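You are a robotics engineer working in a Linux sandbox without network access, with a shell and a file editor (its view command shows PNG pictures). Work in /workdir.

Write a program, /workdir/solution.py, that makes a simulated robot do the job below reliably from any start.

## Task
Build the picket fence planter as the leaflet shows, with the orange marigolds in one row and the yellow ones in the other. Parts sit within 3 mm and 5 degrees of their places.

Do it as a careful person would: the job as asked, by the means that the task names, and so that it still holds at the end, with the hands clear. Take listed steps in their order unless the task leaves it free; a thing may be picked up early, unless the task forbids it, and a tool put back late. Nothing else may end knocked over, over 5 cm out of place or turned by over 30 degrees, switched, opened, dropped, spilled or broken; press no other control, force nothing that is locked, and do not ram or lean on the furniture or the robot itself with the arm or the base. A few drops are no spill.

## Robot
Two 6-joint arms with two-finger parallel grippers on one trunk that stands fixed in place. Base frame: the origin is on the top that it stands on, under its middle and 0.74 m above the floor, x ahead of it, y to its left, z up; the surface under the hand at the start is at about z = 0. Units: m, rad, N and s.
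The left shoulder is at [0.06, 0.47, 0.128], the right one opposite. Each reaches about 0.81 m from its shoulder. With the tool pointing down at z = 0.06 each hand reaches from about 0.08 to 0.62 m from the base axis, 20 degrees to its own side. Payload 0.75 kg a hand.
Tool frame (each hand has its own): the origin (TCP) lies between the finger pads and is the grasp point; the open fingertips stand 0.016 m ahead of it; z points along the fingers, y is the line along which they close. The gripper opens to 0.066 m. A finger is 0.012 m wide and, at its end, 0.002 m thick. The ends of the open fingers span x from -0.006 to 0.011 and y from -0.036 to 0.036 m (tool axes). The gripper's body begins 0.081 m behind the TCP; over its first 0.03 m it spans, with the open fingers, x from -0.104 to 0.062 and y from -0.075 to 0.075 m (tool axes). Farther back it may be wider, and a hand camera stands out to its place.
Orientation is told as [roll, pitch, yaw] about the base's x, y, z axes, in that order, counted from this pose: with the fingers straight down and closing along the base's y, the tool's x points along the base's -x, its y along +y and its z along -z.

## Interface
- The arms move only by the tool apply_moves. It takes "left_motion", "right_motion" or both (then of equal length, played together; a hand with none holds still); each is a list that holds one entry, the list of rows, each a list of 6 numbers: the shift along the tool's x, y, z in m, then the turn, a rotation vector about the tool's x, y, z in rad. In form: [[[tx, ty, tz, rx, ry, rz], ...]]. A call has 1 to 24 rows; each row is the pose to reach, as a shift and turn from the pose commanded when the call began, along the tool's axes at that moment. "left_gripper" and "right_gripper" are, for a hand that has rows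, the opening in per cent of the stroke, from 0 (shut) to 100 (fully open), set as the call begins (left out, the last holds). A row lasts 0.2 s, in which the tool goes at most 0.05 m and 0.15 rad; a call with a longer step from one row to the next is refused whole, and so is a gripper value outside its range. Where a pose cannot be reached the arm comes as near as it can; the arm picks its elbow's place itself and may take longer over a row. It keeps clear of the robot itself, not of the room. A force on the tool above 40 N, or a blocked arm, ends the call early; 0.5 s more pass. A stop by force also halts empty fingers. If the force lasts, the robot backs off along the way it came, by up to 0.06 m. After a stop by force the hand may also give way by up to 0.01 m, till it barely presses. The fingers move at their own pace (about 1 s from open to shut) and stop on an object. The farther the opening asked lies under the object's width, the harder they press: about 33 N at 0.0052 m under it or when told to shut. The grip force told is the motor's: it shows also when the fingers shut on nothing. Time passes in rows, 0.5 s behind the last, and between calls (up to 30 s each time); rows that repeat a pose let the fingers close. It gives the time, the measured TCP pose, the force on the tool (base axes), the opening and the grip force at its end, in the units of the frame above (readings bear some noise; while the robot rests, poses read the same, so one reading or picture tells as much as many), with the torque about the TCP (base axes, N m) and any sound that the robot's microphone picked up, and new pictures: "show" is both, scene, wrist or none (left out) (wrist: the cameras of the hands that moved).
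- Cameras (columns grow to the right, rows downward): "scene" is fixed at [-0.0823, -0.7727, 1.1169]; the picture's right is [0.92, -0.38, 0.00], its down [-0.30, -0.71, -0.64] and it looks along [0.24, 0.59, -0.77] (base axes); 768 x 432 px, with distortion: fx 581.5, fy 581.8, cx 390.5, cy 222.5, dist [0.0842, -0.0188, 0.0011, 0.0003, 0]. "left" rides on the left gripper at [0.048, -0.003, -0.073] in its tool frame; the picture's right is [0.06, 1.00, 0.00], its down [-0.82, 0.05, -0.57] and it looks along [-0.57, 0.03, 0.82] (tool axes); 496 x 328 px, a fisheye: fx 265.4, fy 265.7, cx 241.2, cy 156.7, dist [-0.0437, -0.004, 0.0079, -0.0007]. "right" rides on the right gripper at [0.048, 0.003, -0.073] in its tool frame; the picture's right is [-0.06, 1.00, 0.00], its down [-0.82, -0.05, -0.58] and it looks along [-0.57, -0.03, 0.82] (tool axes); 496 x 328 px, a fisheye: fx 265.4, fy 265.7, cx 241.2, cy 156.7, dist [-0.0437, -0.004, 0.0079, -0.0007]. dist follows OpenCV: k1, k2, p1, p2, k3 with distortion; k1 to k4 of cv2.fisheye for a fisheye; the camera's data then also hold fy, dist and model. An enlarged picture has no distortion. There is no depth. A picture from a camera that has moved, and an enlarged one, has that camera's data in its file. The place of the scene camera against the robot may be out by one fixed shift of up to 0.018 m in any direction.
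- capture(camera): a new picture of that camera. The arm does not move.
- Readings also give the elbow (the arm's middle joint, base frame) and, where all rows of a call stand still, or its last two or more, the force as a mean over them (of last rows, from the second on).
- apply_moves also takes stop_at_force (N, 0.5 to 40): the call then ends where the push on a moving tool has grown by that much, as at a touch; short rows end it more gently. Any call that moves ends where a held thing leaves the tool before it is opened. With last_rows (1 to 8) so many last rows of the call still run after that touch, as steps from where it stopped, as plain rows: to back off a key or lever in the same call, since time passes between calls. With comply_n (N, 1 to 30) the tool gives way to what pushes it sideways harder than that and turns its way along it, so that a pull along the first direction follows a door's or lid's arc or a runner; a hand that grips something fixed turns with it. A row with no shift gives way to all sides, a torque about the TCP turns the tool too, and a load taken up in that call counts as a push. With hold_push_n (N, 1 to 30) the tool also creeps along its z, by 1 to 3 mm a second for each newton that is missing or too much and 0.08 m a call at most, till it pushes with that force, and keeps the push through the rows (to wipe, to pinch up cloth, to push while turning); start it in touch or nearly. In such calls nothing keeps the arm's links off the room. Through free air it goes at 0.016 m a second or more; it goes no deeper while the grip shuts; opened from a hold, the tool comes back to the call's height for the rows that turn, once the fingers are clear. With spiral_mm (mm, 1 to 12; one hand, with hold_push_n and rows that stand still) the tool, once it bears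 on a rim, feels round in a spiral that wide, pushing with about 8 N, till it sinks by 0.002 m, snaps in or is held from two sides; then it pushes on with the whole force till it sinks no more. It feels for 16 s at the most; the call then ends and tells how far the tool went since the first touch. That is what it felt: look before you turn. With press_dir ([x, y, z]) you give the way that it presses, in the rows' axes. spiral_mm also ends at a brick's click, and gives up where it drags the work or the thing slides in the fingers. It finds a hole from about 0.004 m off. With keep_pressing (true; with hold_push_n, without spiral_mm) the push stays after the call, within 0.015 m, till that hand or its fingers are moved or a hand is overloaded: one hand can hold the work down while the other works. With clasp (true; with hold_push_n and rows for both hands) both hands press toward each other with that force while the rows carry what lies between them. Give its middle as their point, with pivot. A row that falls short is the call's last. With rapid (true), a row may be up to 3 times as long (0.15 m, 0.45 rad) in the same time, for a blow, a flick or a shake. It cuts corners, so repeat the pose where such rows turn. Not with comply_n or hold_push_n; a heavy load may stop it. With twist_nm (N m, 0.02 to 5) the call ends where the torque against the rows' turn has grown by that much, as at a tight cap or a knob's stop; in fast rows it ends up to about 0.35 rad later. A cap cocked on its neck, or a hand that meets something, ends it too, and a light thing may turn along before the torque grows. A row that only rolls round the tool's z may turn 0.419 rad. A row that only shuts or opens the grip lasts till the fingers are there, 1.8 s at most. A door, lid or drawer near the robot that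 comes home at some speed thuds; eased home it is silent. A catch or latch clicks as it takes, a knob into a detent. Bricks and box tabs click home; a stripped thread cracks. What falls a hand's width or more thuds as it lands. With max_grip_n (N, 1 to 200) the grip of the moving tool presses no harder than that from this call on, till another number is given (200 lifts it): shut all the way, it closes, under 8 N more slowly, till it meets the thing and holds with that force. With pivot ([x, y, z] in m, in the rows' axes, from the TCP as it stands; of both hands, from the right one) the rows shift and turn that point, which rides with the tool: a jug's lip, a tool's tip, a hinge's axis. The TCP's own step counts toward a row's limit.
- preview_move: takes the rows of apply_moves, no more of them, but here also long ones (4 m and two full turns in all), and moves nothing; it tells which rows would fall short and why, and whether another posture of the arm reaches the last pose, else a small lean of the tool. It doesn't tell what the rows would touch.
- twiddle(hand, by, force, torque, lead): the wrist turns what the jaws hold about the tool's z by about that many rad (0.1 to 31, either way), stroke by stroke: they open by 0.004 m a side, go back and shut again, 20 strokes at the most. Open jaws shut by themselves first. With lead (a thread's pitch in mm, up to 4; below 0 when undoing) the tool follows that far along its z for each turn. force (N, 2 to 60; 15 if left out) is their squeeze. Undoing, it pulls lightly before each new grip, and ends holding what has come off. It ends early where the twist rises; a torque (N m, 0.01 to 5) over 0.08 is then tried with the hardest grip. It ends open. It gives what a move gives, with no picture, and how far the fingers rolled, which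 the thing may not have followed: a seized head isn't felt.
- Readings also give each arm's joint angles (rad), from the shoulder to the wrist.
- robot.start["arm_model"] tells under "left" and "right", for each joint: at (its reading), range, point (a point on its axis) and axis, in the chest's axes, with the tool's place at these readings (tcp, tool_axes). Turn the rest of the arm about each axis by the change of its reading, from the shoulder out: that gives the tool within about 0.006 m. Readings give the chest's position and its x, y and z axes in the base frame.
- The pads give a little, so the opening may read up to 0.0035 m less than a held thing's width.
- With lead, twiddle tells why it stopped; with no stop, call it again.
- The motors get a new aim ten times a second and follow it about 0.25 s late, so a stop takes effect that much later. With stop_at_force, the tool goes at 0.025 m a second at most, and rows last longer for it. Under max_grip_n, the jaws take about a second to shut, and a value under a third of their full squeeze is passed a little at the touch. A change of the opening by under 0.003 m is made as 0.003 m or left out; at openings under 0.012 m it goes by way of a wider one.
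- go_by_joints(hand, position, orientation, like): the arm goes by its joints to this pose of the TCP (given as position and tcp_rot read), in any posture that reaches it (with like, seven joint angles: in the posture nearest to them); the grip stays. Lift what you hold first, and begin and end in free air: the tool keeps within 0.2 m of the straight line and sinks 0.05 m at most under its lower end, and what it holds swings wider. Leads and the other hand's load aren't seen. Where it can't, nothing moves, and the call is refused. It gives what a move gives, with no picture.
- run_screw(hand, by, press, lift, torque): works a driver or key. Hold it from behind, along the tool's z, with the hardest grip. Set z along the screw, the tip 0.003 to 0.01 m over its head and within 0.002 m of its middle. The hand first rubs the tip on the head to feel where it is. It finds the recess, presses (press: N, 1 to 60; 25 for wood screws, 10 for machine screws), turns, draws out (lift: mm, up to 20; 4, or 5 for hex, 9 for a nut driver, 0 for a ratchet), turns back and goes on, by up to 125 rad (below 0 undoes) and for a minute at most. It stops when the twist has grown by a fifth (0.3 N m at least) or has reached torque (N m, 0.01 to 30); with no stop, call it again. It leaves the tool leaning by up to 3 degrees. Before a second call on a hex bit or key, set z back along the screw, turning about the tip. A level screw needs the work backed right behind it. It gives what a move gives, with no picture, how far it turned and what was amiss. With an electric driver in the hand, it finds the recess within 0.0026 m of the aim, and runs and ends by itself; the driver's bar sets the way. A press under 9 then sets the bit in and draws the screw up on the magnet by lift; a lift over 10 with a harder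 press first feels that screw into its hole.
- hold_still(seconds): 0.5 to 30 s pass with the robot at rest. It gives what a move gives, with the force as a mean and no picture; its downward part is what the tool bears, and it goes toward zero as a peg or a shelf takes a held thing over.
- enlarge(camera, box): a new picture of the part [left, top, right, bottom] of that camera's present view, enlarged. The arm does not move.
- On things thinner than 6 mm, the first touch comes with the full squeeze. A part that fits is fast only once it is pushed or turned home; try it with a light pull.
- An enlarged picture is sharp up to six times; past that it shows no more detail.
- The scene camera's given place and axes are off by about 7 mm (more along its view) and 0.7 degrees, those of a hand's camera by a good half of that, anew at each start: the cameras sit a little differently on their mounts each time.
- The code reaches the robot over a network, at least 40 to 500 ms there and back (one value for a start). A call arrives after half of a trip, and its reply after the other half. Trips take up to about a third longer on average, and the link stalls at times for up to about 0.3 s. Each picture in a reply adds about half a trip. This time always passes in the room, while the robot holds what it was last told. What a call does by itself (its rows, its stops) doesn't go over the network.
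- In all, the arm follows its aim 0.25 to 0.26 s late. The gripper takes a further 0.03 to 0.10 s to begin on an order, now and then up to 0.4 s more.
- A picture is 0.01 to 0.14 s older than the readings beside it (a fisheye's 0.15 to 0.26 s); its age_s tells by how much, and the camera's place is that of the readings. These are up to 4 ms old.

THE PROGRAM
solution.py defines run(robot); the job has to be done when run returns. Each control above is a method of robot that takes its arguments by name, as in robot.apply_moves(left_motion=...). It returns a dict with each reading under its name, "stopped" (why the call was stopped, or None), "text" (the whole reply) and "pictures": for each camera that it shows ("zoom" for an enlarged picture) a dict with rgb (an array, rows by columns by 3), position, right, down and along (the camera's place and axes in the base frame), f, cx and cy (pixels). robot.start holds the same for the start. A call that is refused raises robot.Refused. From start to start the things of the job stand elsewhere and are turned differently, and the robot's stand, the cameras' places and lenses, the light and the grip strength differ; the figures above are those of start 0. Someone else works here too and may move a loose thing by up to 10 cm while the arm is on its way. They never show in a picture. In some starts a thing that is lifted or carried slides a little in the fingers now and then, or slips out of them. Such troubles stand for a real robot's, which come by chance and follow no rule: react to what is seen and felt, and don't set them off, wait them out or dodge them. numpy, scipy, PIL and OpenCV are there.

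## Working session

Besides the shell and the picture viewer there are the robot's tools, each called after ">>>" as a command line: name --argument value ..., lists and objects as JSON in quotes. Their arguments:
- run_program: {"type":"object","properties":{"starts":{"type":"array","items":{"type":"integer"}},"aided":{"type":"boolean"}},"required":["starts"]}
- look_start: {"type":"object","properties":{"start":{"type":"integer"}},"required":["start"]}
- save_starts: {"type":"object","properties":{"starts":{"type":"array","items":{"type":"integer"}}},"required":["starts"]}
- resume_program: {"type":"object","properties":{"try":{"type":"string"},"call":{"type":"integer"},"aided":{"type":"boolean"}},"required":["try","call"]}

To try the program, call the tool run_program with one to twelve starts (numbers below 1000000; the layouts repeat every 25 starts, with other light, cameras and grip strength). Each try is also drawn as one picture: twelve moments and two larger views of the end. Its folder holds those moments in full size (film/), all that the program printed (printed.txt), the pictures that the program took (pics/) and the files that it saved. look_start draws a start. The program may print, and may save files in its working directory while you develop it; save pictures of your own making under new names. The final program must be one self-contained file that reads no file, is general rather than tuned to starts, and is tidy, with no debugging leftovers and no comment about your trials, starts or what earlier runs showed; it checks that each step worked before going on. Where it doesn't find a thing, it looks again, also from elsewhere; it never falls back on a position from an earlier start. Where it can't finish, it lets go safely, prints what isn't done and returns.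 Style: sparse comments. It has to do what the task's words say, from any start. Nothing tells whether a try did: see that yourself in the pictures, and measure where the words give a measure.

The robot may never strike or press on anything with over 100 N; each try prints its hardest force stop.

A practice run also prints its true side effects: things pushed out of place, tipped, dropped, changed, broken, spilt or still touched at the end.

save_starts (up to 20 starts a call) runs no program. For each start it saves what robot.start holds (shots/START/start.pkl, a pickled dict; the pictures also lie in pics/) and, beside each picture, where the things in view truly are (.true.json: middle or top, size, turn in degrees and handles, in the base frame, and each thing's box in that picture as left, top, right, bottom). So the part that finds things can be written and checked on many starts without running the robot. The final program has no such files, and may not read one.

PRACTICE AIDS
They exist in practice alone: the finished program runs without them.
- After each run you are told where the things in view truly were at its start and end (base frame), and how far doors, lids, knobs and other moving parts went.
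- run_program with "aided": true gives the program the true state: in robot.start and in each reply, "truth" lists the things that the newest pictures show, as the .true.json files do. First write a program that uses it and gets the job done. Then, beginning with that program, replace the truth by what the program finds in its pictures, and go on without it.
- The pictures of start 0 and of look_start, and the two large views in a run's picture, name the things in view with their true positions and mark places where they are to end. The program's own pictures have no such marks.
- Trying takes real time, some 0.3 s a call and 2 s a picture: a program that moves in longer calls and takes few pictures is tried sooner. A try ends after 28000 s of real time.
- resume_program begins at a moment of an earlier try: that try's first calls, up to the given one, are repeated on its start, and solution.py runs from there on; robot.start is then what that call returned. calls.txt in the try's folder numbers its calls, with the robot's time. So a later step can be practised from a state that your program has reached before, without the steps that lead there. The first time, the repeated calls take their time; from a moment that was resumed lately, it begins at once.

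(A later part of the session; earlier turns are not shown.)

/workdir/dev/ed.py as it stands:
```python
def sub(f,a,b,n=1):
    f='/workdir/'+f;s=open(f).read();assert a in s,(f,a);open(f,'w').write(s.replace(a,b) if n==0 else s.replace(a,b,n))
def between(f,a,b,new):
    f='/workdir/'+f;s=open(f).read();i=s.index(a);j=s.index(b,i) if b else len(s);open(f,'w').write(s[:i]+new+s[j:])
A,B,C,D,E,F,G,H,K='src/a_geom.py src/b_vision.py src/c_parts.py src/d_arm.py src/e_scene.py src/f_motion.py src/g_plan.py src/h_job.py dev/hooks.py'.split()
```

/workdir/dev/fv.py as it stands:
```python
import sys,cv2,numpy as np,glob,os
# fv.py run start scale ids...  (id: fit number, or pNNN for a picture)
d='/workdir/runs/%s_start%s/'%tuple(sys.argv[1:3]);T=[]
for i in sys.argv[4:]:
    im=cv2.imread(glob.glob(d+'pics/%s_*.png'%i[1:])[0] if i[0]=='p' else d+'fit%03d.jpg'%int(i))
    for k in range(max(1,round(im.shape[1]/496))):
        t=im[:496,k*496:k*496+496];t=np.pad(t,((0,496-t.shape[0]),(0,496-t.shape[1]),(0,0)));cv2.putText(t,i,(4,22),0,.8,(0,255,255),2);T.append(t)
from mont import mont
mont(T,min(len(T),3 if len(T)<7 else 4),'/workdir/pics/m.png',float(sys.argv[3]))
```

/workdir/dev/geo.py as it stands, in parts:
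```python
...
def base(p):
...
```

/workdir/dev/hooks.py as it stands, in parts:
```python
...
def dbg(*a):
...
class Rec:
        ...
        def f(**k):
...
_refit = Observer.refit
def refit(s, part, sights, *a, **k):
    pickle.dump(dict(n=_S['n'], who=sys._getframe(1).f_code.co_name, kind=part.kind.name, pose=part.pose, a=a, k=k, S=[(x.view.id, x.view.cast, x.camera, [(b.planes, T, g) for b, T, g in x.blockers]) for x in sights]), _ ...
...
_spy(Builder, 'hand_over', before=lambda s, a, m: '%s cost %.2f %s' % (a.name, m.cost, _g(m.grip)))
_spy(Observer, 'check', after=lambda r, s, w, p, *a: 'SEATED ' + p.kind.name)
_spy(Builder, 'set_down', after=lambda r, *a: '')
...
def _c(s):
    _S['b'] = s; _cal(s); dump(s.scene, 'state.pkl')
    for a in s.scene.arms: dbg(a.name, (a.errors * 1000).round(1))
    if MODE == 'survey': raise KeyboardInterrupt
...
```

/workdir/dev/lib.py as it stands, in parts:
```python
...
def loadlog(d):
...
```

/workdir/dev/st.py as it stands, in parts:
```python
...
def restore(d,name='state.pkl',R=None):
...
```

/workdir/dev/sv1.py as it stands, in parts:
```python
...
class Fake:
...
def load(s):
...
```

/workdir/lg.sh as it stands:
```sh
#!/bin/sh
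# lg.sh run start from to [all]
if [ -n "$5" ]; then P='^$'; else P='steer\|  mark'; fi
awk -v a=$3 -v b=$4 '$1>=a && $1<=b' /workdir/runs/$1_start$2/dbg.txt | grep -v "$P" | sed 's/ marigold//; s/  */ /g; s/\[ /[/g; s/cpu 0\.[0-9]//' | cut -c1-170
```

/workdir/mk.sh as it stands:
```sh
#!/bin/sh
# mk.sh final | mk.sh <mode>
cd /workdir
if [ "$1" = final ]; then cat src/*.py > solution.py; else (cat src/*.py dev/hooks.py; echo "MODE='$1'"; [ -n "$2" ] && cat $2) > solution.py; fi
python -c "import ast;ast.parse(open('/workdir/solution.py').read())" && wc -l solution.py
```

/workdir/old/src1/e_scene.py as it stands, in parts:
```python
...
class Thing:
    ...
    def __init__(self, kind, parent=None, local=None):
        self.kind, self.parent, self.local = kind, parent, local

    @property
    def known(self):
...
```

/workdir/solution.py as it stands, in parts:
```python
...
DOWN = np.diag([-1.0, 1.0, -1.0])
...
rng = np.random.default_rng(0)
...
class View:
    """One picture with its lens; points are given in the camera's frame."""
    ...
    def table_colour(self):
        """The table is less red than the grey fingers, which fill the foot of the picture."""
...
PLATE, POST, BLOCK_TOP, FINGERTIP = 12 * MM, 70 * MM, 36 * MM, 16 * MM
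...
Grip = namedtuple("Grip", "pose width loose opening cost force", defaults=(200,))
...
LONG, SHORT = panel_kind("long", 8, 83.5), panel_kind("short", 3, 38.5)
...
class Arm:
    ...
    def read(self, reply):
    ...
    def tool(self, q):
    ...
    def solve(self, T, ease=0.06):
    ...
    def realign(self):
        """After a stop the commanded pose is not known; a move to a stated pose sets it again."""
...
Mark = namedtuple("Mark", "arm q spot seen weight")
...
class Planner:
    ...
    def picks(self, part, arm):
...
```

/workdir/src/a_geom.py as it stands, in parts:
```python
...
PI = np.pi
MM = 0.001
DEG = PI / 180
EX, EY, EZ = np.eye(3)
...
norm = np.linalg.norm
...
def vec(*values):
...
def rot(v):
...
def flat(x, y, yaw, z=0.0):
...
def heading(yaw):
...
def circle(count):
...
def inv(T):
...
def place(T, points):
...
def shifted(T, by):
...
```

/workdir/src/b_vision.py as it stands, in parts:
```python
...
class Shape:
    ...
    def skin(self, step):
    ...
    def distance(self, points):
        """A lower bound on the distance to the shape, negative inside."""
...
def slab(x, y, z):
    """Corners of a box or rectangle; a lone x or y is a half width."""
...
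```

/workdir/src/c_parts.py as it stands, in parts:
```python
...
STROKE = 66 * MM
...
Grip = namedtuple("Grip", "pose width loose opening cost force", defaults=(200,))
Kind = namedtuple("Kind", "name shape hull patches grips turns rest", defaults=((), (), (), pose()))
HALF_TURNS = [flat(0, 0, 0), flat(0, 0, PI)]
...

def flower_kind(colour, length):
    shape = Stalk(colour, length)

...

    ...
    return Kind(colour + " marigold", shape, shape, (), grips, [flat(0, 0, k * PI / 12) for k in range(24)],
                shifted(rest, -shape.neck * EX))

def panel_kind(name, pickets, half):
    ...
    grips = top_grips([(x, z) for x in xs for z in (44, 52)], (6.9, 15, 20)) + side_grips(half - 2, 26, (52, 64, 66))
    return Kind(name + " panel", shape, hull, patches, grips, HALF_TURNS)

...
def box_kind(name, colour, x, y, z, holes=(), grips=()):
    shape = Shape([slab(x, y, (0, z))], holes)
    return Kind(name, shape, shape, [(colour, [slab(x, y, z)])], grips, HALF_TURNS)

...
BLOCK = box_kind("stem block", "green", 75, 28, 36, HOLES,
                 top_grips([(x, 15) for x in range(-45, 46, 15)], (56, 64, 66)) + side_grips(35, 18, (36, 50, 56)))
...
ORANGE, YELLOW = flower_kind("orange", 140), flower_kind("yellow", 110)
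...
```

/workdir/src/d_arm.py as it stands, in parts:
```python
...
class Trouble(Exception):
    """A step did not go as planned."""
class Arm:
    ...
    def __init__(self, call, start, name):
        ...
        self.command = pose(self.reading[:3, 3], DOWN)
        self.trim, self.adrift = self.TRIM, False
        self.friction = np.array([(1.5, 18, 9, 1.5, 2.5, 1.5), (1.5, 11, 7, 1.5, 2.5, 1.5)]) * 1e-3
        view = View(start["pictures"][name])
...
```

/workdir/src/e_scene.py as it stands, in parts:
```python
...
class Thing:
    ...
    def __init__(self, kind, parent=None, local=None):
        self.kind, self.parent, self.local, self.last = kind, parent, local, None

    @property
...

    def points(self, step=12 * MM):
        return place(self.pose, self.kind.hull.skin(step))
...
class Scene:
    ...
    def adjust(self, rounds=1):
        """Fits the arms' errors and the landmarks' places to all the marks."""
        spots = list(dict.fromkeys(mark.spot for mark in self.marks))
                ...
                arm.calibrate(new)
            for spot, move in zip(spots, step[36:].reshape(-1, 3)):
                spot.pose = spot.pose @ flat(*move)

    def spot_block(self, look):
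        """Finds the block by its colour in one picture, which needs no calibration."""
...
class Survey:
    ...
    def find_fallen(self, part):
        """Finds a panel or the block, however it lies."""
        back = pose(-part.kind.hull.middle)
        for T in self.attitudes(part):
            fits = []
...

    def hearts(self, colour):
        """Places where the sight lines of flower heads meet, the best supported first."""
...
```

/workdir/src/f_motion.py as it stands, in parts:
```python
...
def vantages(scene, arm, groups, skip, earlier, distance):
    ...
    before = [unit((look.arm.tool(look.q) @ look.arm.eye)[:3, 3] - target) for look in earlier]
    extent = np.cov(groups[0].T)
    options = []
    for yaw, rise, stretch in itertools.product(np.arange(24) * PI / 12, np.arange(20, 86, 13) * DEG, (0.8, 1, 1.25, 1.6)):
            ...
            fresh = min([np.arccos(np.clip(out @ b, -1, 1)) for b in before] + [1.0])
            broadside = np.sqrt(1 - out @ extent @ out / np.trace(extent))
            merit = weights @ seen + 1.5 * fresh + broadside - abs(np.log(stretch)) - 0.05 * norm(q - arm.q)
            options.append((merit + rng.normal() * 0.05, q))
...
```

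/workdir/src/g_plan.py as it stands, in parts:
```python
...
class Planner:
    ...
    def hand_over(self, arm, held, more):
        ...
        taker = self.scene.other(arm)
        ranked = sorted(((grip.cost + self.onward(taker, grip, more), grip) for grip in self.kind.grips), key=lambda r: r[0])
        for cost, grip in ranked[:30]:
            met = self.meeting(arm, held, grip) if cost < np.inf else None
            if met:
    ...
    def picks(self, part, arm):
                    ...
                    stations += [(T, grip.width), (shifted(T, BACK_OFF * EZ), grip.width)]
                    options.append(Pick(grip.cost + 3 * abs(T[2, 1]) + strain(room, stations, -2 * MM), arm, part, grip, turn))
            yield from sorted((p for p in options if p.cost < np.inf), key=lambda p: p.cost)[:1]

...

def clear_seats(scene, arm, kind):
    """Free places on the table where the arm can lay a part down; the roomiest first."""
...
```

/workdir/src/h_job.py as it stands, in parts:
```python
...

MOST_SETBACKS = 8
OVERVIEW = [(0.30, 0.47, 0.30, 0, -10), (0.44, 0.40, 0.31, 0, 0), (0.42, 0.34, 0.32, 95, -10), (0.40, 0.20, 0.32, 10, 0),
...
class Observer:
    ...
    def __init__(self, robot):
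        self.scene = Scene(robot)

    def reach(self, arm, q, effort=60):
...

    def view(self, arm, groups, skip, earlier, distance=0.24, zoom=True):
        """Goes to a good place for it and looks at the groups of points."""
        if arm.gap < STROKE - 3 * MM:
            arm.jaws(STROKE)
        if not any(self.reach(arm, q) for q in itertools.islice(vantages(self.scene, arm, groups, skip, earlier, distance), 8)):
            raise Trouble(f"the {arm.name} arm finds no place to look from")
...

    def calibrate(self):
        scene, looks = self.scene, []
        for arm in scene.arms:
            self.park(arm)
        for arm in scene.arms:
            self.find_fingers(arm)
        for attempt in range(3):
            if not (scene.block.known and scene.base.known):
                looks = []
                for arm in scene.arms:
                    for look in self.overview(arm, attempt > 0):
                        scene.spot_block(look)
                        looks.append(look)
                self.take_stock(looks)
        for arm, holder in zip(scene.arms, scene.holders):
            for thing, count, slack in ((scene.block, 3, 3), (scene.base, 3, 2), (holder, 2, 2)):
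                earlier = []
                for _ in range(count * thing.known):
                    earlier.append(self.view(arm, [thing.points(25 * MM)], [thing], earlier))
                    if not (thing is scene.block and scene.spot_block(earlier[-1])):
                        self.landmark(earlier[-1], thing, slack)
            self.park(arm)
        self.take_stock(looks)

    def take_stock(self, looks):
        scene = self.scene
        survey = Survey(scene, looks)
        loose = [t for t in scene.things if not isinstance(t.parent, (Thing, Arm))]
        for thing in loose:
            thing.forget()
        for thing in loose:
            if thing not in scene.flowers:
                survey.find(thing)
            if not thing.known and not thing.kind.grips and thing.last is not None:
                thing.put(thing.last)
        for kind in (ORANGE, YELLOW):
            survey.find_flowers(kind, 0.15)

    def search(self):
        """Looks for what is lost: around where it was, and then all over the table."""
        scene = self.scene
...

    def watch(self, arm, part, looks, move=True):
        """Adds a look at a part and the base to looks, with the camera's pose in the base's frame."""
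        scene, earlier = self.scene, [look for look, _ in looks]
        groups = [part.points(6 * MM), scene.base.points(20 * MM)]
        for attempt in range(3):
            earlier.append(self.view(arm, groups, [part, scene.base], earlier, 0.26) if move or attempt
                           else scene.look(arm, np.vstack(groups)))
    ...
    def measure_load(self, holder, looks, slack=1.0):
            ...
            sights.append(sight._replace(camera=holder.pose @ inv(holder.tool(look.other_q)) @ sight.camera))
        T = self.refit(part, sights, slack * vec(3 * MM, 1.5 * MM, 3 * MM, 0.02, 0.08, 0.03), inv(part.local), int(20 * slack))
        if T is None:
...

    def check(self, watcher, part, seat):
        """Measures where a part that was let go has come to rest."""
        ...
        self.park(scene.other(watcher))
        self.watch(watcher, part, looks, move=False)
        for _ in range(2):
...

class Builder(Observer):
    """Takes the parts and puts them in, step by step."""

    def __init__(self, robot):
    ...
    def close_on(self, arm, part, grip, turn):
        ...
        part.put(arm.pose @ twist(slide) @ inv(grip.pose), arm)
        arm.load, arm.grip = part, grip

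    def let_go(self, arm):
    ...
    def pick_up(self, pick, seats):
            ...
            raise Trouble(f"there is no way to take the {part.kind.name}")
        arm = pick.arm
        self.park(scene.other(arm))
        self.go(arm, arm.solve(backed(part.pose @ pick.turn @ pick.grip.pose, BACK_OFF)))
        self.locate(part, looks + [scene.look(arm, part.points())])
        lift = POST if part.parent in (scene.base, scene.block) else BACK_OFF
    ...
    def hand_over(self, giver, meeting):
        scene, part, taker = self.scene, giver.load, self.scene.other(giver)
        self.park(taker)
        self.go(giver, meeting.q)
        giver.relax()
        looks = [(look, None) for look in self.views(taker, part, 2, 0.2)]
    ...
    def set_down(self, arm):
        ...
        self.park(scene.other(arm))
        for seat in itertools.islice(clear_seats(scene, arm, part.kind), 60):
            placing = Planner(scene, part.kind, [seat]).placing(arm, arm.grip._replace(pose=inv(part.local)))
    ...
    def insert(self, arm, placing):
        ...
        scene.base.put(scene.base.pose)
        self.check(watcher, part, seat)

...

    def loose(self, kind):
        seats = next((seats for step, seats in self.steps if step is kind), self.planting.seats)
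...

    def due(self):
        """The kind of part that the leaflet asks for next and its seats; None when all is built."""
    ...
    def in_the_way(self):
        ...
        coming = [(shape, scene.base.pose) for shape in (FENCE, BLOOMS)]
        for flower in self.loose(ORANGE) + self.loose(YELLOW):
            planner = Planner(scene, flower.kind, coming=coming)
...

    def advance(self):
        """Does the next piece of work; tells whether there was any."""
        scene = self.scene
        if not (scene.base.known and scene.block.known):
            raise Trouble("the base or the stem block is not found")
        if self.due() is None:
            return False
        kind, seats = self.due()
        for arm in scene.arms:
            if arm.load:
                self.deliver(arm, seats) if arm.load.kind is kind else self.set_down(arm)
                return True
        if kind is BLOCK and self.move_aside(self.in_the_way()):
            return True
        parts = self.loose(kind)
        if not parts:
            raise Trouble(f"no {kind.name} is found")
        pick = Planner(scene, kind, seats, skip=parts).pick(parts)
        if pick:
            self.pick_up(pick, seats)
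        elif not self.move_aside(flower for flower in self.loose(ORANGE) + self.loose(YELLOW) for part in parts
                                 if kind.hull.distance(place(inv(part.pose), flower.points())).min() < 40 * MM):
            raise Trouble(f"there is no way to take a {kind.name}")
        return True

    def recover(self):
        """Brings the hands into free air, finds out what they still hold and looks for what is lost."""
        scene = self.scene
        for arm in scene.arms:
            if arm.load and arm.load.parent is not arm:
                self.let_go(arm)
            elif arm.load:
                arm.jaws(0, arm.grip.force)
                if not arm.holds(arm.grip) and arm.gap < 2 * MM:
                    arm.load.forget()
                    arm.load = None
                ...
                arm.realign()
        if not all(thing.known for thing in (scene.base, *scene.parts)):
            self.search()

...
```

View /workdir/pics/m.png

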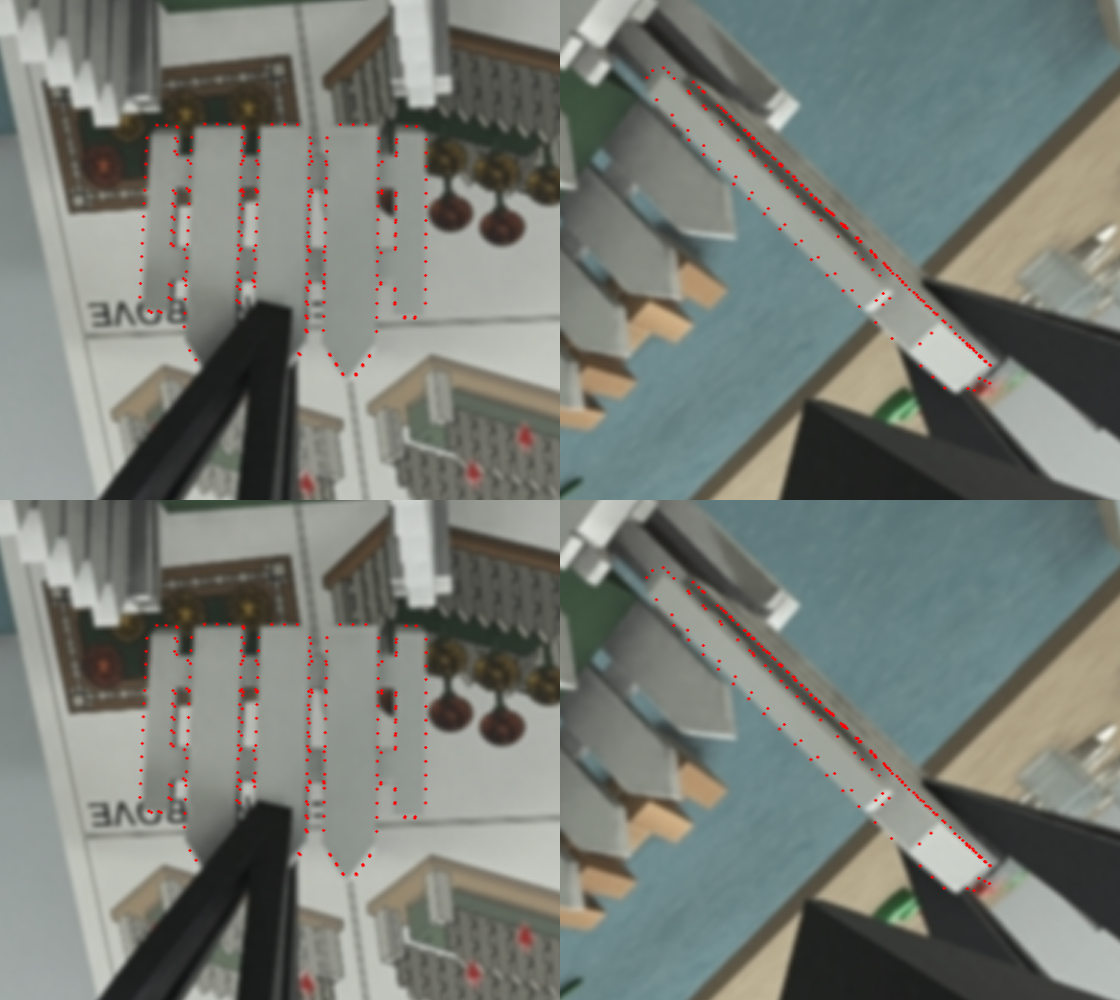

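```bash
cd /workdir/dev && python - <<'E'
from ed import *
# viewpoints
sub(F,'''    extent = np.cov(groups[0].T)
''','''    extents, axes = np.linalg.eigh(np.cov(groups[0].T) + MM ** 2 * np.eye(3))
''')
sub(F,'''            broadside = np.sqrt(1 - out @ extent @ out / np.trace(extent))
''','''            along = (out @ axes) ** 2
            broadside = np.sqrt(1 - along @ extents / extents.sum()) + 2 * min(np.sqrt(along @ (extents[0] / extents)), 0.5)
''')
# rests
sub(C,'''"name shape hull patches grips turns rest", defaults=((), (), (), pose()))''','''"name shape hull patches grips turns rests", defaults=((), (), (), ()))''')
sub(C,"                shifted(rest, -shape.neck * EX))","                [shifted(rest, -shape.neck * EX)])")
sub(C,"shape, hull, patches, grips, HALF_TURNS)","shape, hull, patches, grips, HALF_TURNS, box_rests(hull))")
sub(C,"[(colour, [slab(x, y, z)])], grips, HALF_TURNS)","[(colour, [slab(x, y, z)])], grips, HALF_TURNS, box_rests(shape))")
sub(C,'''def flower_kind(''','''def box_rests(hull):
    return [pose(), pose(hull.high[1] * EZ, rot(EX * PI / 2))]


def flower_kind(''')
between(G,"def clear_seats",None,'''def clear_seats(scene, arm):
    """Free places on the table where the arm can lay its load down; the roomiest first."""
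    kind, held, room = arm.load.kind, inv(arm.load.local), Room(scene, arm, alone=True)
    rest = min(kind.rests, key=lambda T: min((T @ turn @ held)[2, 2] for turn in kind.turns))
    spots = [(arm.chain.shoulder * (1, 1, 0) + out * heading(-arm.side * yaw * DEG), -arm.side * yaw * DEG)
             for out in (0.36, 0.4, 0.32, 0.44, 0.28, 0.48) for yaw in range(-10, 100, 8)]
    for berth, turn in itertools.product((50, 35, 20), (0, 0.8, -0.8, 1.6, -1.6)):
        for spot, yaw in spots:
            T = flat(*spot[:2], yaw + turn)
            if (abs(spot[1]) < 0.5 and norm(spot - scene.base.pose[:3, 3]) > 0.22
                    and room.around(place(T @ rest, kind.hull.skin(12 * MM)), berth * MM, -1) > 0):
                yield Seat(Spot(T), rest, 0, BACK_OFF, [(3 * MM, 0)])
''')
sub(H,"clear_seats(scene, arm, part.kind)","clear_seats(scene, arm)")
# penalties for grips already tried
sub(E,"        self.kind, self.parent, self.local, self.last = kind, parent, local, None\n","        self.kind, self.parent, self.local = kind, parent, local\n        self.last, self.tried = None, []\n")
sub(E,'''    def points(self, step=12 * MM):''','''    def reluctance(self, arm, grip):
        """An extra cost for the arms and grips that were tried on it before."""
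        return sum(0.3 + 0.5 * (old is grip) for who, old in self.tried if who is arm)

    def points(self, step=12 * MM):''')
sub(G,"""                    options.append(Pick(grip.cost + 3 * abs(T[2, 1]) + strain(room, stations, -2 * MM), arm, part, grip, turn))
""","""                    cost = grip.cost + part.reluctance(arm, grip) + 3 * abs(T[2, 1]) + strain(room, stations, -2 * MM)
                    options.append(Pick(cost, arm, part, grip, turn))
""")
sub(G,"""        ranked = sorted(((grip.cost + self.onward(taker, grip, more), grip) for grip in self.kind.grips), key=lambda r: r[0])
        for cost, grip in ranked[:30]:
""","""        costs = [grip.cost + self.onward(taker, grip, more) + (arm.load.reluctance(taker, grip) if arm.load else 0)
                 for grip in self.kind.grips]
        for cost, grip in sorted(zip(costs, self.kind.grips), key=lambda pair: pair[0])[:30]:
""")
sub(H,"""        arm = pick.arm
        self.park(scene.other(arm))
""","""        arm = pick.arm
        part.tried.append((arm, pick.grip))
        self.park(scene.other(arm))
""")
sub(H,"""        self.park(taker)
        self.go(giver, meeting.q)
""","""        part.tried.append((taker, meeting.grip))
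        self.park(taker)
        self.go(giver, meeting.q)
""")
# fallen parts
between(E,'''        back = pose(-part.kind.hull.middle)
        for T in self.attitudes''','''    def hearts(''','''        pivot, fits = pose(part.kind.hull.middle), []
        for T in self.attitudes(part):
            for roll, slide in itertools.product(np.arange(0, 2 * PI, PI / 2 if part.kind is BLOCK else PI), (0, 10, -10)):
                part.put(T @ pose(slide * MM * EX, rot(EX * roll)) @ inv(pivot))
                for spread, reach in ((vec(5 * MM, 4 * MM, 5 * MM, 0.15, 0.05, 0.05), 15 * MM), ((2 * MM, 0.03), 6 * MM)):
                    fit = self.fit(part, spread, reach, pivot)
                    part.put(fit.pose)
                if fit.share > 0.42 and fit.count > 200 and not self.taken(part):
                    fits.append(fit)
            if any(fit.share > 0.55 for fit in fits):
                break
        part.parent = None
        if fits:
            part.put(max(fits, key=lambda f: f.share * f.count ** 0.3).pose)

''')
sub(E,'''            for spot, move in zip(spots, step[36:].reshape(-1, 3)):
                spot.pose = spot.pose @ flat(*move)
''','''            for spot, move in zip(spots, step[36:].reshape(-1, 3)):
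                spot.pose = spot.pose @ flat(*move)
        return trust
''')
sub(E,"landmarks' places to all the marks.\"\"\"","landmarks' places to all the marks; returns how well each agrees.\"\"\"")
between(H,"    def calibrate(self):","    def refit(",'''    def calibrate(self):
        scene, looks = self.scene, []
        for arm in scene.arms:
            self.park(arm)
        stray, scene.marks = scene.leaflet.known, []
        scene.block.forget()
        for arm in scene.arms:
            self.find_fingers(arm)
        for arm in scene.arms:
            for look in self.overview(arm, stray):
                scene.spot_block(look)
                looks.append(look)
        self.take_stock(looks)
        if not (scene.block.known and scene.base.known and scene.marks):
            raise Trouble("the base or the stem block is not found")
        for arm, holder in zip(scene.arms, scene.holders):
            for thing, count, slack in ((scene.block, 3, 3), (scene.base, 3, 2), (holder, 2, 2)):
                earlier = []
                for _ in range(count * thing.known):
                    earlier.append(self.view(arm, [thing.points(25 * MM)], [thing], earlier))
                    if not (thing is scene.block and scene.spot_block(earlier[-1])):
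                        self.landmark(earlier[-1], thing, slack)
            self.park(arm)
        agreed = [(mark.arm, mark.spot) for mark, trust in zip(scene.marks, scene.adjust()) if trust > 0.2]
        if not all((arm, thing.parent) in agreed for arm in scene.arms for thing in (scene.block, scene.base)):
            raise Trouble("the two cameras do not agree on where the base and the stem block are")
        self.take_stock(looks)
        self.calibrated = True

    def find(self, thing, survey):
        scene = self.scene
        if thing not in scene.panels:
            survey.find(thing)
        if thing in scene.parts and not thing.known and thing.last is not None:
            Survey(scene, survey.looks, scene.white_things()).find_fallen(thing)

    def take_stock(self, looks):
        scene = self.scene
        survey = Survey(scene, looks)
        loose = [t for t in scene.things if not isinstance(t.parent, (Thing, Arm))]
        for thing in loose:
            thing.forget()
        for thing in loose:
            if thing not in scene.flowers:
                self.find(thing, survey)
            if not thing.known and thing not in scene.parts and thing.last is not None:
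                thing.put(thing.last)
        for kind in (ORANGE, YELLOW):
            survey.find_flowers(kind, 0.15)

    def search(self):
        """Looks for what is lost: around where it was, and then all over the table."""
        scene = self.scene
        free = [arm for arm in scene.arms if not arm.load]
        for thing in scene.things:
            if thing.parent is None and thing.last is not None:
                middle = place(thing.last, thing.kind.hull.middle) * (1, 1, 0)
                area, looks = middle + 0.1 * circle(12) + 0.03 * EZ, []
                arm = min(free, key=lambda a: norm(a.chain.shoulder - middle))
                self.park(scene.other(arm))
                for _ in range(4):
                    looks.append(self.view(arm, [area], [], looks, 0.3, zoom=False))
                if thing in scene.flowers:
                    Survey(scene, looks).find_flowers(thing.kind, 0.4)
                else:
                    self.find(thing, Survey(scene, looks))
        if not all(thing.known for thing in (scene.base, *scene.parts)) and len(free) == 2:
            for arm in free:
                self.park(arm)
                self.open(arm)
            self.take_stock([look for arm in free for look in self.overview(arm, True)])

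''')
sub(H,"        self.scene = Scene(robot)\n","        self.scene, self.calibrated = Scene(robot), False\n")
sub(H,'''        if arm.gap < STROKE - 3 * MM:
            arm.jaws(STROKE)
''','''        self.open(arm)
''')
sub(H,'''    def view(self, arm''','''    def open(self, arm):
        if arm.gap < STROKE - 3 * MM:
            arm.jaws(STROKE)

    def view(self, arm''')
between(H,"    def check(self","\n\nclass Builder",'''    def check(self, watcher, placed, move=False):
        """Measures where parts, each given with its seat, have come to rest."""
        scene, looks = self.scene, []
        self.park(scene.other(watcher))
        self.watch(watcher, [part for part, _ in placed], looks, move)
        for _ in range(3):
            self.watch(watcher, [part for part, _ in placed], looks)
            unseen = []
            for part, seat in placed:
                sights = [scene.sight(look, [part], scene.base.pose @ anchor) for look, anchor in looks]
                T = self.refit(part, sights, vec(0.7 * MM, 0.7 * MM, 6 * MM, 0.03, 0.03, 0.01), pose(20 * MM * EZ))
                if T is None:
                    unseen.append(part)
                else:
                    part.put(T, seat.parent)
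            placed = [(part, seat) for part, seat in placed if part in unseen or not sits(part, seat)]
            if not placed:
                return
        for part in unseen:
            part.forget()
        raise Trouble(f"the {placed[0][0].kind.name} does not sit in its place")
''')
sub(H,'''    def watch(self, arm, part, looks, move=True):
        """Adds a look at a part and''','''    def watch(self, arm, parts, looks, move=True):
        """Adds a look at the parts and''')
sub(H,"groups = [part.points(6 * MM), scene","groups = [np.vstack([part.points(6 * MM) for part in parts]), scene")
sub(H,"[part, scene.base], earlier, 0.26)","[*parts, scene.base], earlier, 0.26)")
sub(H,"self.watch(watcher, part, looks","self.watch(watcher, [part], looks",0)
sub(H,"self.check(watcher, part, seat)","self.check(watcher, [(part, seat)])")
sub(H,"3 * MM, 0.02, 0.08, 0.03), inv(part.local)","3 * MM, 0.02, 0.08, 0.02), inv(part.local)")
between(H,"    def loose(self","    def due(",'''    def placed(self):
        """The parts that sit in their places, each with its seat."""
        steps = self.steps + [(kind, self.planting.seats) for kind in Planting.KINDS]
        return {part: seat for kind, seats in steps for seat in seats for part in self.scene.parts
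                if part.kind is kind and part.known and seat.parent.known and sits(part, seat)}

    def loose(self, *kinds):
        placed = self.placed()
        return [part for kind in kinds for part in self.scene.parts if part.kind is kind and part.known and part not in placed]

''')
sub(H,"self.loose(ORANGE) + self.loose(YELLOW)","self.loose(ORANGE, YELLOW)",0)
between(H,"    def advance(self):","    def recover(",'''    def advance(self):
        """Does the next piece of work; tells whether there was any."""
        scene = self.scene
        if not (scene.base.known and scene.block.known):
            raise Trouble("the base or the stem block is not found")
        for part, seat in self.placed().items():
            if part.parent not in scene.arms:
                part.put(part.pose, seat.parent)
        if self.due() is None:
            watcher = min(scene.arms, key=lambda arm: norm(arm.chain.shoulder - scene.base.pose[:3, 3]))
            self.check(watcher, [pair for pair in self.placed().items() if scene.block not in pair], move=True)
            return False
        kind, seats = self.due()
        holder = next((arm for arm in scene.arms if arm.load), None)
        if holder and holder.load.kind is kind and holder.setbacks % 5 < 4:
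            self.deliver(holder, seats)
        elif holder:
            self.set_down(holder)
        elif not (kind is BLOCK and self.move_aside(self.in_the_way())):
            self.fetch(kind, seats)
        return True

    def fetch(self, kind, seats):
        parts = self.loose(kind)
        if not parts:
            raise Trouble(f"no {kind.name} is found")
        pick = Planner(self.scene, kind, seats, skip=parts).pick(parts)
        if pick:
            self.pick_up(pick, seats)
        elif not self.move_aside(flower for flower in self.loose(ORANGE, YELLOW) for part in parts
                                 if kind.hull.distance(place(inv(part.pose), flower.points())).min() < 40 * MM):
            parts[0].forget()
            raise Trouble(f"there is no way to take the {kind.name}")

''')
sub(H,"""            elif arm.load:
                arm.jaws(0, arm.grip.force)
""","""            elif arm.load:
                arm.setbacks += 1
                arm.jaws(0, arm.grip.force)
""")
sub(H,"        arm.load, arm.grip = part, grip\n","        arm.load, arm.grip, arm.setbacks = part, grip, 0\n")
sub(D,"        self.trim, self.adrift = self.TRIM, False\n","        self.trim, self.adrift, self.setbacks = self.TRIM, False, 0\n")
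between(H,"""        if not all(thing.known for thing in (scene.base, *scene.parts)):
            self.search()""",None,'''        if not self.calibrated:
            self.calibrate()
        if not all(thing.known for thing in (scene.base, *scene.parts)):
            self.search()

    def build(self):
        """Works on till the planter stands, or till one part has taken too many attempts."""
        attempts, most_placed, troubled = 0, 0, True
        while attempts < MOST_ATTEMPTS:
            try:
                if troubled:
                    self.recover()
                troubled = False
                if not self.advance():
                    return True
            except Trouble as trouble:
                print("Setback:", trouble)
                troubled = True
            attempts += 1
            if len(self.placed()) > most_placed:
                attempts, most_placed = 0, len(self.placed())
        return False

    def leave(self):
        for work, arm in itertools.product((self.set_down, self.park), self.scene.arms):
            try:
                if arm.load or work == self.park:
                    work(arm)
            except Trouble as trouble:
                print("Not done:", trouble)


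def run(robot):
    builder = Builder(robot)
    if not builder.build():
        missing = [part.kind.name for part in builder.scene.parts if part not in builder.placed()]
        print("Not done:", "still to be put in: " + ", ".join(missing) if missing else "the last look over the planter")
    builder.leave()
''')
sub(H,"MOST_SETBACKS = 8","MOST_ATTEMPTS = 24")
sub(K,"after=lambda r, s, w, p, *a: 'SEATED ' + p.kind.name)","after=lambda r, s, w, p, *a: 'SEATED ' + (p[0][0].kind.name if len(p) == 1 else 'ALL'))")
sub(K,"    for a in s.scene.arms: dbg(a.name","    dbg('trust', np.sort(s.scene.adjust())[:12], len(s.scene.marks))\n    for a in s.scene.arms: dbg(a.name")
E
cd ..; ./mk.sh full; cat dev/sv1.py | head -20; ls dev
```

```text
2044 solution.py
from lib import *
from lay import truth
class Fake:
    def __init__(s,d):
        s.log=loadlog(d);s.start=s.log[0][2]
        for h in('left','right'): s.start['pictures'][h]=loadpic(f'{d}/pics/000_{h}.png')
def load(s):
    d=f'/workdir/runs/009_start{s}';R=Fake(d);sc=Scene(R);Z=sorted(glob.glob(d+'/pics/*_zoom.png'));k=0;looks=[]
    F={h:sorted(glob.glob(f'{d}/pics/*_{h}.png'))[1:] for h in('left','right')}
    for n,a,r in R.log[1:]:
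        if 't' in r:
            for A in sc.arms: A.read(r)
        if n=='enlarge':
            A=sc.arms[a['camera']=='right']
            if k in(1,3):
                f=fit_edges([Sight(View(loadpic(Z[k])),A.eye,())],Fingertips(A.gap),pose(),(.004,.004),.012);A.eye=inv(f.pose)@A.eye;A.calibrate(A.errors)
                print('fing',round(f.share,2),end=' ')
            k+=1
        elif a.get('show'):
            A=sc.arms['right_motion' in a];A.picture=lambda p:View(loadpic(F[A.name].pop(0)),A.cast);looks.append(sc.look(A))
an4.py
cal.pkl
cal1.py
cal2.py
cal3.py
cal4.py
cams.pkl
cov.py
ctl.py
e1.py
e2.py
e3.py
e4.py
e5.py
ed.py
explib.py
feas.py
fing.py
fing2.py
fit1.py
fv.py
geo.py
geofit.py
hooks.py
lay.py
lib.py
mont.py
prof.py
prof2.py
rf.py
sq.py
st.py
sv1.py
sv2.py
t1.py
t40.py
tab.py
tf.py
x1.py
```

```bash
cd /workdir/dev && cat > rs.py <<'E'
# rs.py RUN START state.pkl [more.py] : builds solution.py that restores that state (use with resume_program)
from st import *
import base64
d='/workdir/runs/%s_start%s'%tuple(sys.argv[1:3])
d0=d if not os.environ.get('ORIG') else '/workdir/runs/%s_start%s'%(os.environ['ORIG'],sys.argv[2])
F=Fake(d0);casts=[View(F.start['pictures'][h]).table_colour() for h in('left','right')]
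start={k:v for k,v in loadlog(d0)[0][2].items()}
def plain(x):
    if isinstance(x,np.ndarray): return x.tolist()
    if isinstance(x,np.generic): return x.item()
    if isinstance(x,dict): return {k:plain(v) for k,v in x.items()}
    if isinstance(x,(list,tuple)): return [plain(v) for v in x]
    return x
blob=plain((start,casts,pickle.load(open(d+'/'+sys.argv[3],'rb'))))
open('/workdir/dev/_resume.py','w').write('_START,_CASTS,_ST=%r\n'%(blob,)+'''
_init=Builder.__init__
def _bi(s,robot):
    now=robot.start;robot.start=_START;it=iter(_CASTS);View.table_colour=lambda v:next(it)
    for p in _START['pictures'].values(): p['rgb']=np.zeros((328,496,3),np.uint8)
    _init(s,robot);sc=s.scene;_S['b']=s;s.calibrated=True
    for t,T in zip(sc.things,_ST['things']):
        if T is None: t.parent=None
        else: t.put(np.array(T),t.parent if isinstance(t.parent,Thing) and t.parent.known and norm(t.pose-T)<.2 else None)
    spot=Spot(pose((.3,0,0)))
    for a,(e,eye),(q,gap,load,grip) in zip(sc.arms,_ST['arms'],_ST['q']):
        a.eye=np.array(eye);a.calibrate(np.array(e));a.q=np.array(q)
        if load is not None: a.load=sc.things[load];a.grip=Grip(np.array(grip[0]),*grip[1:]);a.load.put(a.load.pose,a)
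        a.read(now);a.command=a.reading;a.adrift=True;n=0
        while n<10:
            q=a.solve(pose(vec(.3,a.side*.1,.25)+rng.normal(size=3)*.08,rot(rng.normal(size=3)*(.4,.4,1))@DOWN))
            if q is not None: n+=1;sc.marks.append(Mark(a,q,spot,inv(a.tool(q)@a.eye)@spot.pose,np.diag(np.repeat([.4*MM,.003],3)**-2.)))
    for a in sc.arms:
        a.command=shifted(a.reading,.004*EZ);a.realign()
    _after(s)
def _after(s): pass
Builder.__init__=_bi
'''+(open(sys.argv[4]).read() if len(sys.argv)>4 else ''))
os.system('/workdir/mk.sh full /workdir/dev/_resume.py')
E
cat > stop_short.py <<'E'
_fetch=Builder.fetch
def _ft(s,kind,seats):
    if kind is SHORT: raise KeyboardInterrupt
    return _fetch(s,kind,seats)
Builder.fetch=_ft
E
cat > tf2.py <<'E'
from tf import *
sc=restore(d,'tr298.pkl');p=next(p for p in sc.panels if not p.known);p.last=pose((.38,.23,.05))
Survey(sc,looks(sc,[k for k in PF if 300<k<309]),sc.white_things()).find_fallen(p)
b=Builder(Fake(d));b.scene=sc
seats=[s._replace(parent=sc.base) for s in b.steps[1][1]]
P=Planner(sc,LONG,seats[1:],skip=[p])
for a in sc.arms:
    for k in P.picks(p,a): print(a.name,round(k.cost,2),(place(k.grip.pose,FINGERTIP*EZ)*1000).round(),k.grip.pose[:3,2],[round(P.onward(a,k.grip,h),2) for h in range(3)])
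E
python tf2.py; python rs.py 019 44 tr173.pkl stop_short.py
```

```text
left 3.04 [82. -3. 26.] [-0.2588 -0.9659  0.    ] [inf, np.float64(2.66), np.float64(2.66)]
left 3.04 [82. -3. 26.] [-0.2588 -0.9659  0.    ] [inf, np.float64(2.66), np.float64(2.66)]
left 2.72 [82. -3. 26.] [ 0. -1.  0.] [inf, np.float64(2.66), np.float64(2.66)]
left 2.72 [82. -3. 26.] [ 0. -1.  0.] [inf, np.float64(2.66), np.float64(2.66)]
left 3.04 [82. -3. 26.] [ 0.2588 -0.9659  0.    ] [inf, np.float64(2.66), np.float64(2.66)]
left 3.04 [82. -3. 26.] [ 0.2588 -0.9659  0.    ] [inf, np.float64(2.66), np.float64(2.66)]
left 3.0 [-82.  -3.  26.] [-0.2588 -0.9659  0.    ] [inf, np.float64(2.66), np.float64(2.66)]
left 3.0 [-82.  -3.  26.] [-0.2588 -0.9659  0.    ] [inf, np.float64(2.66), np.float64(2.66)]
left 2.72 [-82.  -3.  26.] [ 0. -1.  0.] [inf, np.float64(2.66), np.float64(2.66)]
left 2.72 [-82.  -3.  26.] [ 0. -1.  0.] [inf, np.float64(2.66), np.float64(2.66)]
2072 solution.py
```

>>> resume_program --try "019_start44" --call 173

```text
start 44: the program ran to its end; ended at 606 s after 163 calls; force stops 0; side effects: none; picture: runs/020_start44/film.png
truly, at the start (base frame, m): planter base middle [0.408, -0.088, 0.035], turned 144.0 degrees; stem block middle [0.149, -0.165, 0.018], turned -136.0 degrees; long fence panel middle [0.322, 0.228, 0.043], turned -89.0 degrees; long fence panel middle [0.378, 0.229, 0.043], turned -89.0 degrees; short fence panel middle [0.242, -0.405, 0.043], turned -82.0 degrees; short fence panel middle [0.298, -0.398, 0.043], turned -82.0 degrees; plastic marigold middle [0.536, 0.211, 0.012], turned 86.0 degrees; plastic marigold middle [0.177, -0.034, 0.01], turned 80.0 degrees; plastic marigold middle [0.239, 0.159, 0.011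], turned 163.0 degrees; plastic marigold middle [0.468, -0.264, 0.01], turned 10.0 degrees; plastic marigold middle [0.445, -0.449, 0.011], turned -34.0 degrees; plastic marigold middle [0.394, -0.288, 0.01], turned 0.0 degrees; flower stand middle [0.295, 0.065, 0.02], turned 0.0 degrees; flower stand middle [0.279, -0.281, 0.02], turned 0.0 degrees; long panel holder middle [0.35, 0.229, 0.01], turned -89.0 degrees; leaflet middle [0.651, -0.147, 0.133], turned -89.0 degrees
truly, at the end (base frame, m): planter base middle [0.41, -0.088, 0.035], turned 144.0 degrees; stem block middle [0.41, -0.087, 0.03], turned 144.0 degrees; long fence panel middle [0.435, -0.054, 0.047], turned -36.0 degrees; long fence panel middle [0.385, -0.122, 0.047], turned 144.0 degrees; short fence panel middle [0.242, -0.405, 0.043], turned -82.0 degrees; short fence panel middle [0.298, -0.398, 0.043], turned -82.0 degrees; plastic marigold middle [0.537, 0.214, 0.011], turned 86.0 degrees; plastic marigold middle [0.177, -0.034, 0.01], turned 80.0 degrees; plastic marigold middle [0.239, 0.159, 0.011], turned 163.0 degrees; plastic marigold middle [0.468, -0.264, 0.01], turned 10.0 degrees; plastic marigold middle [0.445, -0.449, 0.011], turned -34.0 degrees; plastic marigold middle [0.394, -0.288, 0.01], turned 0.0 degrees; flower stand middle [0.295, 0.065, 0.02], turned 0.0 degrees; short panel holder middle [0.27, -0.401, 0.01], turned -82.0 degrees; leaflet middle [0.651, -0.147, 0.133], turned -89.0 degrees; flower stand middle [0.279, -0.281, 0.02], turned 0.0 degrees
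```

```bash
cd /workdir && ./lg.sh 020 44 0 700; python dev/fv.py 020 44 0.6 7 8 9
```

```text
 336 c3 jaws -> left gap 0.0 
 336 c3 search ['long panel']
 338 c4 jaws -> left gap 65.9 
 353 c12 find_fallen -> long panel sh [0.63 0.63 0.63] (array([376., 238., 32.]), array([0.91, 0.01, -0.42])) cpu 1.9
 353 c12 pick -> left long panel cost 0.44 tip[-9. 0. 44.] z[0.5 0. -0.87] x[-0.9 0. -0.5] w7 at [323. 230. 8.] cpu 2.2
 366 c16 locate long panel OK sh 0.78 n 834 last 0.77/405 tries 2 [0.3 0.3 -0.1 2.8 0.4 -0.4] fit001.jpg
 366 c16 pick -> left long panel cost 0.45 tip[-9. 0. 44.] z[0.5 0. -0.87] x[0.9 0. 0.5] w7 at [323. 230. 8.] cpu 2.0
 373 c18 locate long panel OK sh 0.78 n 963 last 0.89/129 tries 2 [-0. -0.1 -0. -2.2 -0.2 -0.4] fit002.jpg
 375 c19 jaws -> left gap 19.7 
 384 c26 jaws -> left gap 6.1 
 390 c31 insert left cost 0.03 stop -1 at [0. 42. 12.]
 415 c39 measure_load long panel OK sh 0.68 n 926 last 0.76/379 tries 2 [-2.2 -1.3 -3.7 -5.4 46.1 -2.7] fit003.jpg
 417 c41 measure_load long panel OK sh 0.57 n 1302 last 0.76/364 tries 8 [-0.8 -0.2 0. 1.6 1.1 5.2] fit004.jpg
 447 c69 jaws -> left gap 14.9 
 465 c79 check long panel OK sh 0.77 n 563 last 0.76/345 tries 2 [0.3 0.2 0. 1.9 1.3 3.2] fit005.jpg
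 465 c79 check -> SEATED long panel cpu 1.1
 465 c79 pick -> left long panel cost 5.41 tip[82. -3. 26.] z[0. -1. 0.] x[1. 0. 0.] w52 at [376. 238. 32.] cpu 2.2
 474 c81 jaws -> left gap 65.5 
 482 c85 locate long panel OK sh 0.75 n 983 last 0.80/458 tries 2 [2.5 0.4 0.1 6.2 -3.2 -6.3] fit006.jpg
 482 c85 pick -> left long panel cost 5.39 tip[82. -3. 26.] z[0. -1. 0.] x[1. 0. 0.] w52 at [376. 235. 32.] cpu 2.2
 487 c87 locate long panel OK sh 0.77 n 1480 last 0.81/497 tries 2 [-0. 0. -0. 0.5 0.3 -0. ] fit007.jpg
 498 c97 jaws -> left gap 51.0 
 504 c102 hand_over left cost 2.66 tip[-9. 0. 44.] z[0. 0. -1.] x[-1. 0. 0.] w7
 519 c108 measure_load long panel OK sh 0.79 n 946 last 0.81/451 tries 2 [-1.3 -0.4 0.5 -11. 2.5 9.5] fit008.jpg
 524 c110 measure_load long panel OK sh 0.75 n 1217 last 0.83/269 tries 2 [-0.1 0.1 0. 1.6 0.8 1.5] fit009.jpg
 527 c111 jaws -> right gap 19.5 
 536 c119 jaws -> right gap 6.1 
 538 c121 jaws -> left gap 64.0 
 549 c127 insert right cost 0.00 stop -1 at [0. -42. 12.]
 570 c135 measure_load long panel OK sh 0.76 n 919 last 0.77/378 tries 2 [-0.8 0.1 -5.9 -2.6 47.3 -2.8] fit010.jpg
 571 c137 measure_load long panel OK sh 0.74 n 1303 last 0.77/378 tries 2 [0. -0.1 -0. 0.4 -0.6 0.7] fit011.jpg
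 589 c153 jaws -> right gap 14.9 
 606 c163 check long panel OK sh 0.67 n 786 last 0.59/436 tries 2 [0.5 0.2 -0.1 1.3 -1.2 0.4] fit012.jpg
 606 c163 check -> SEATED long panel 
 606 c163 cpu 27.115479693
```

View /workdir/pics/m.png

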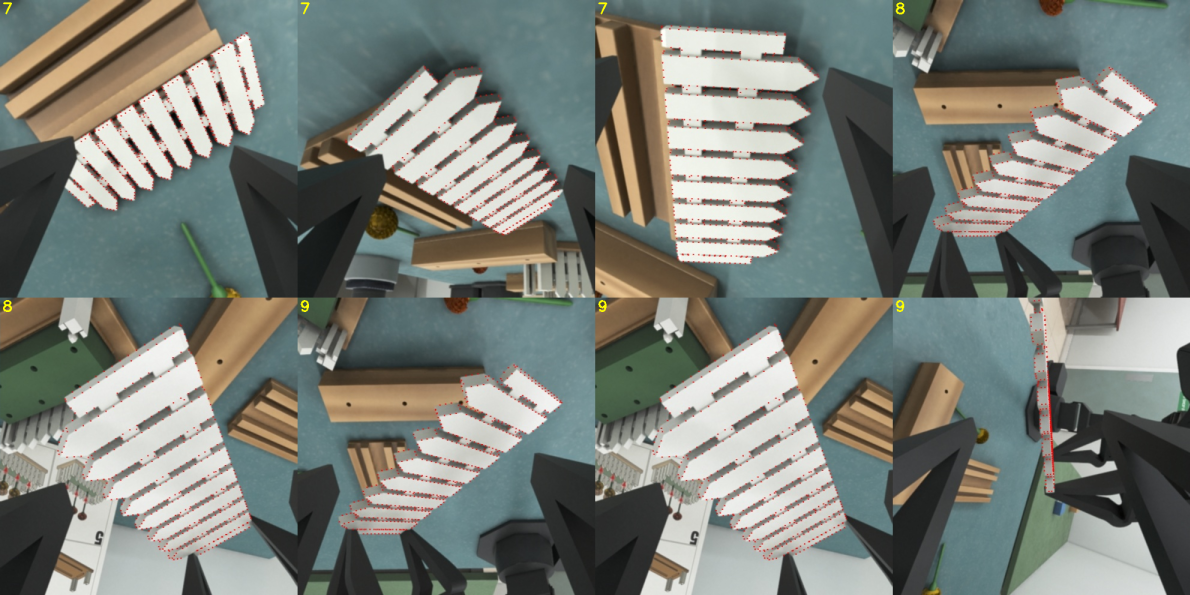

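```bash
cd /workdir && ./mk.sh full && cp src/*.py old/src3/
```

```text
2044 solution.py
```

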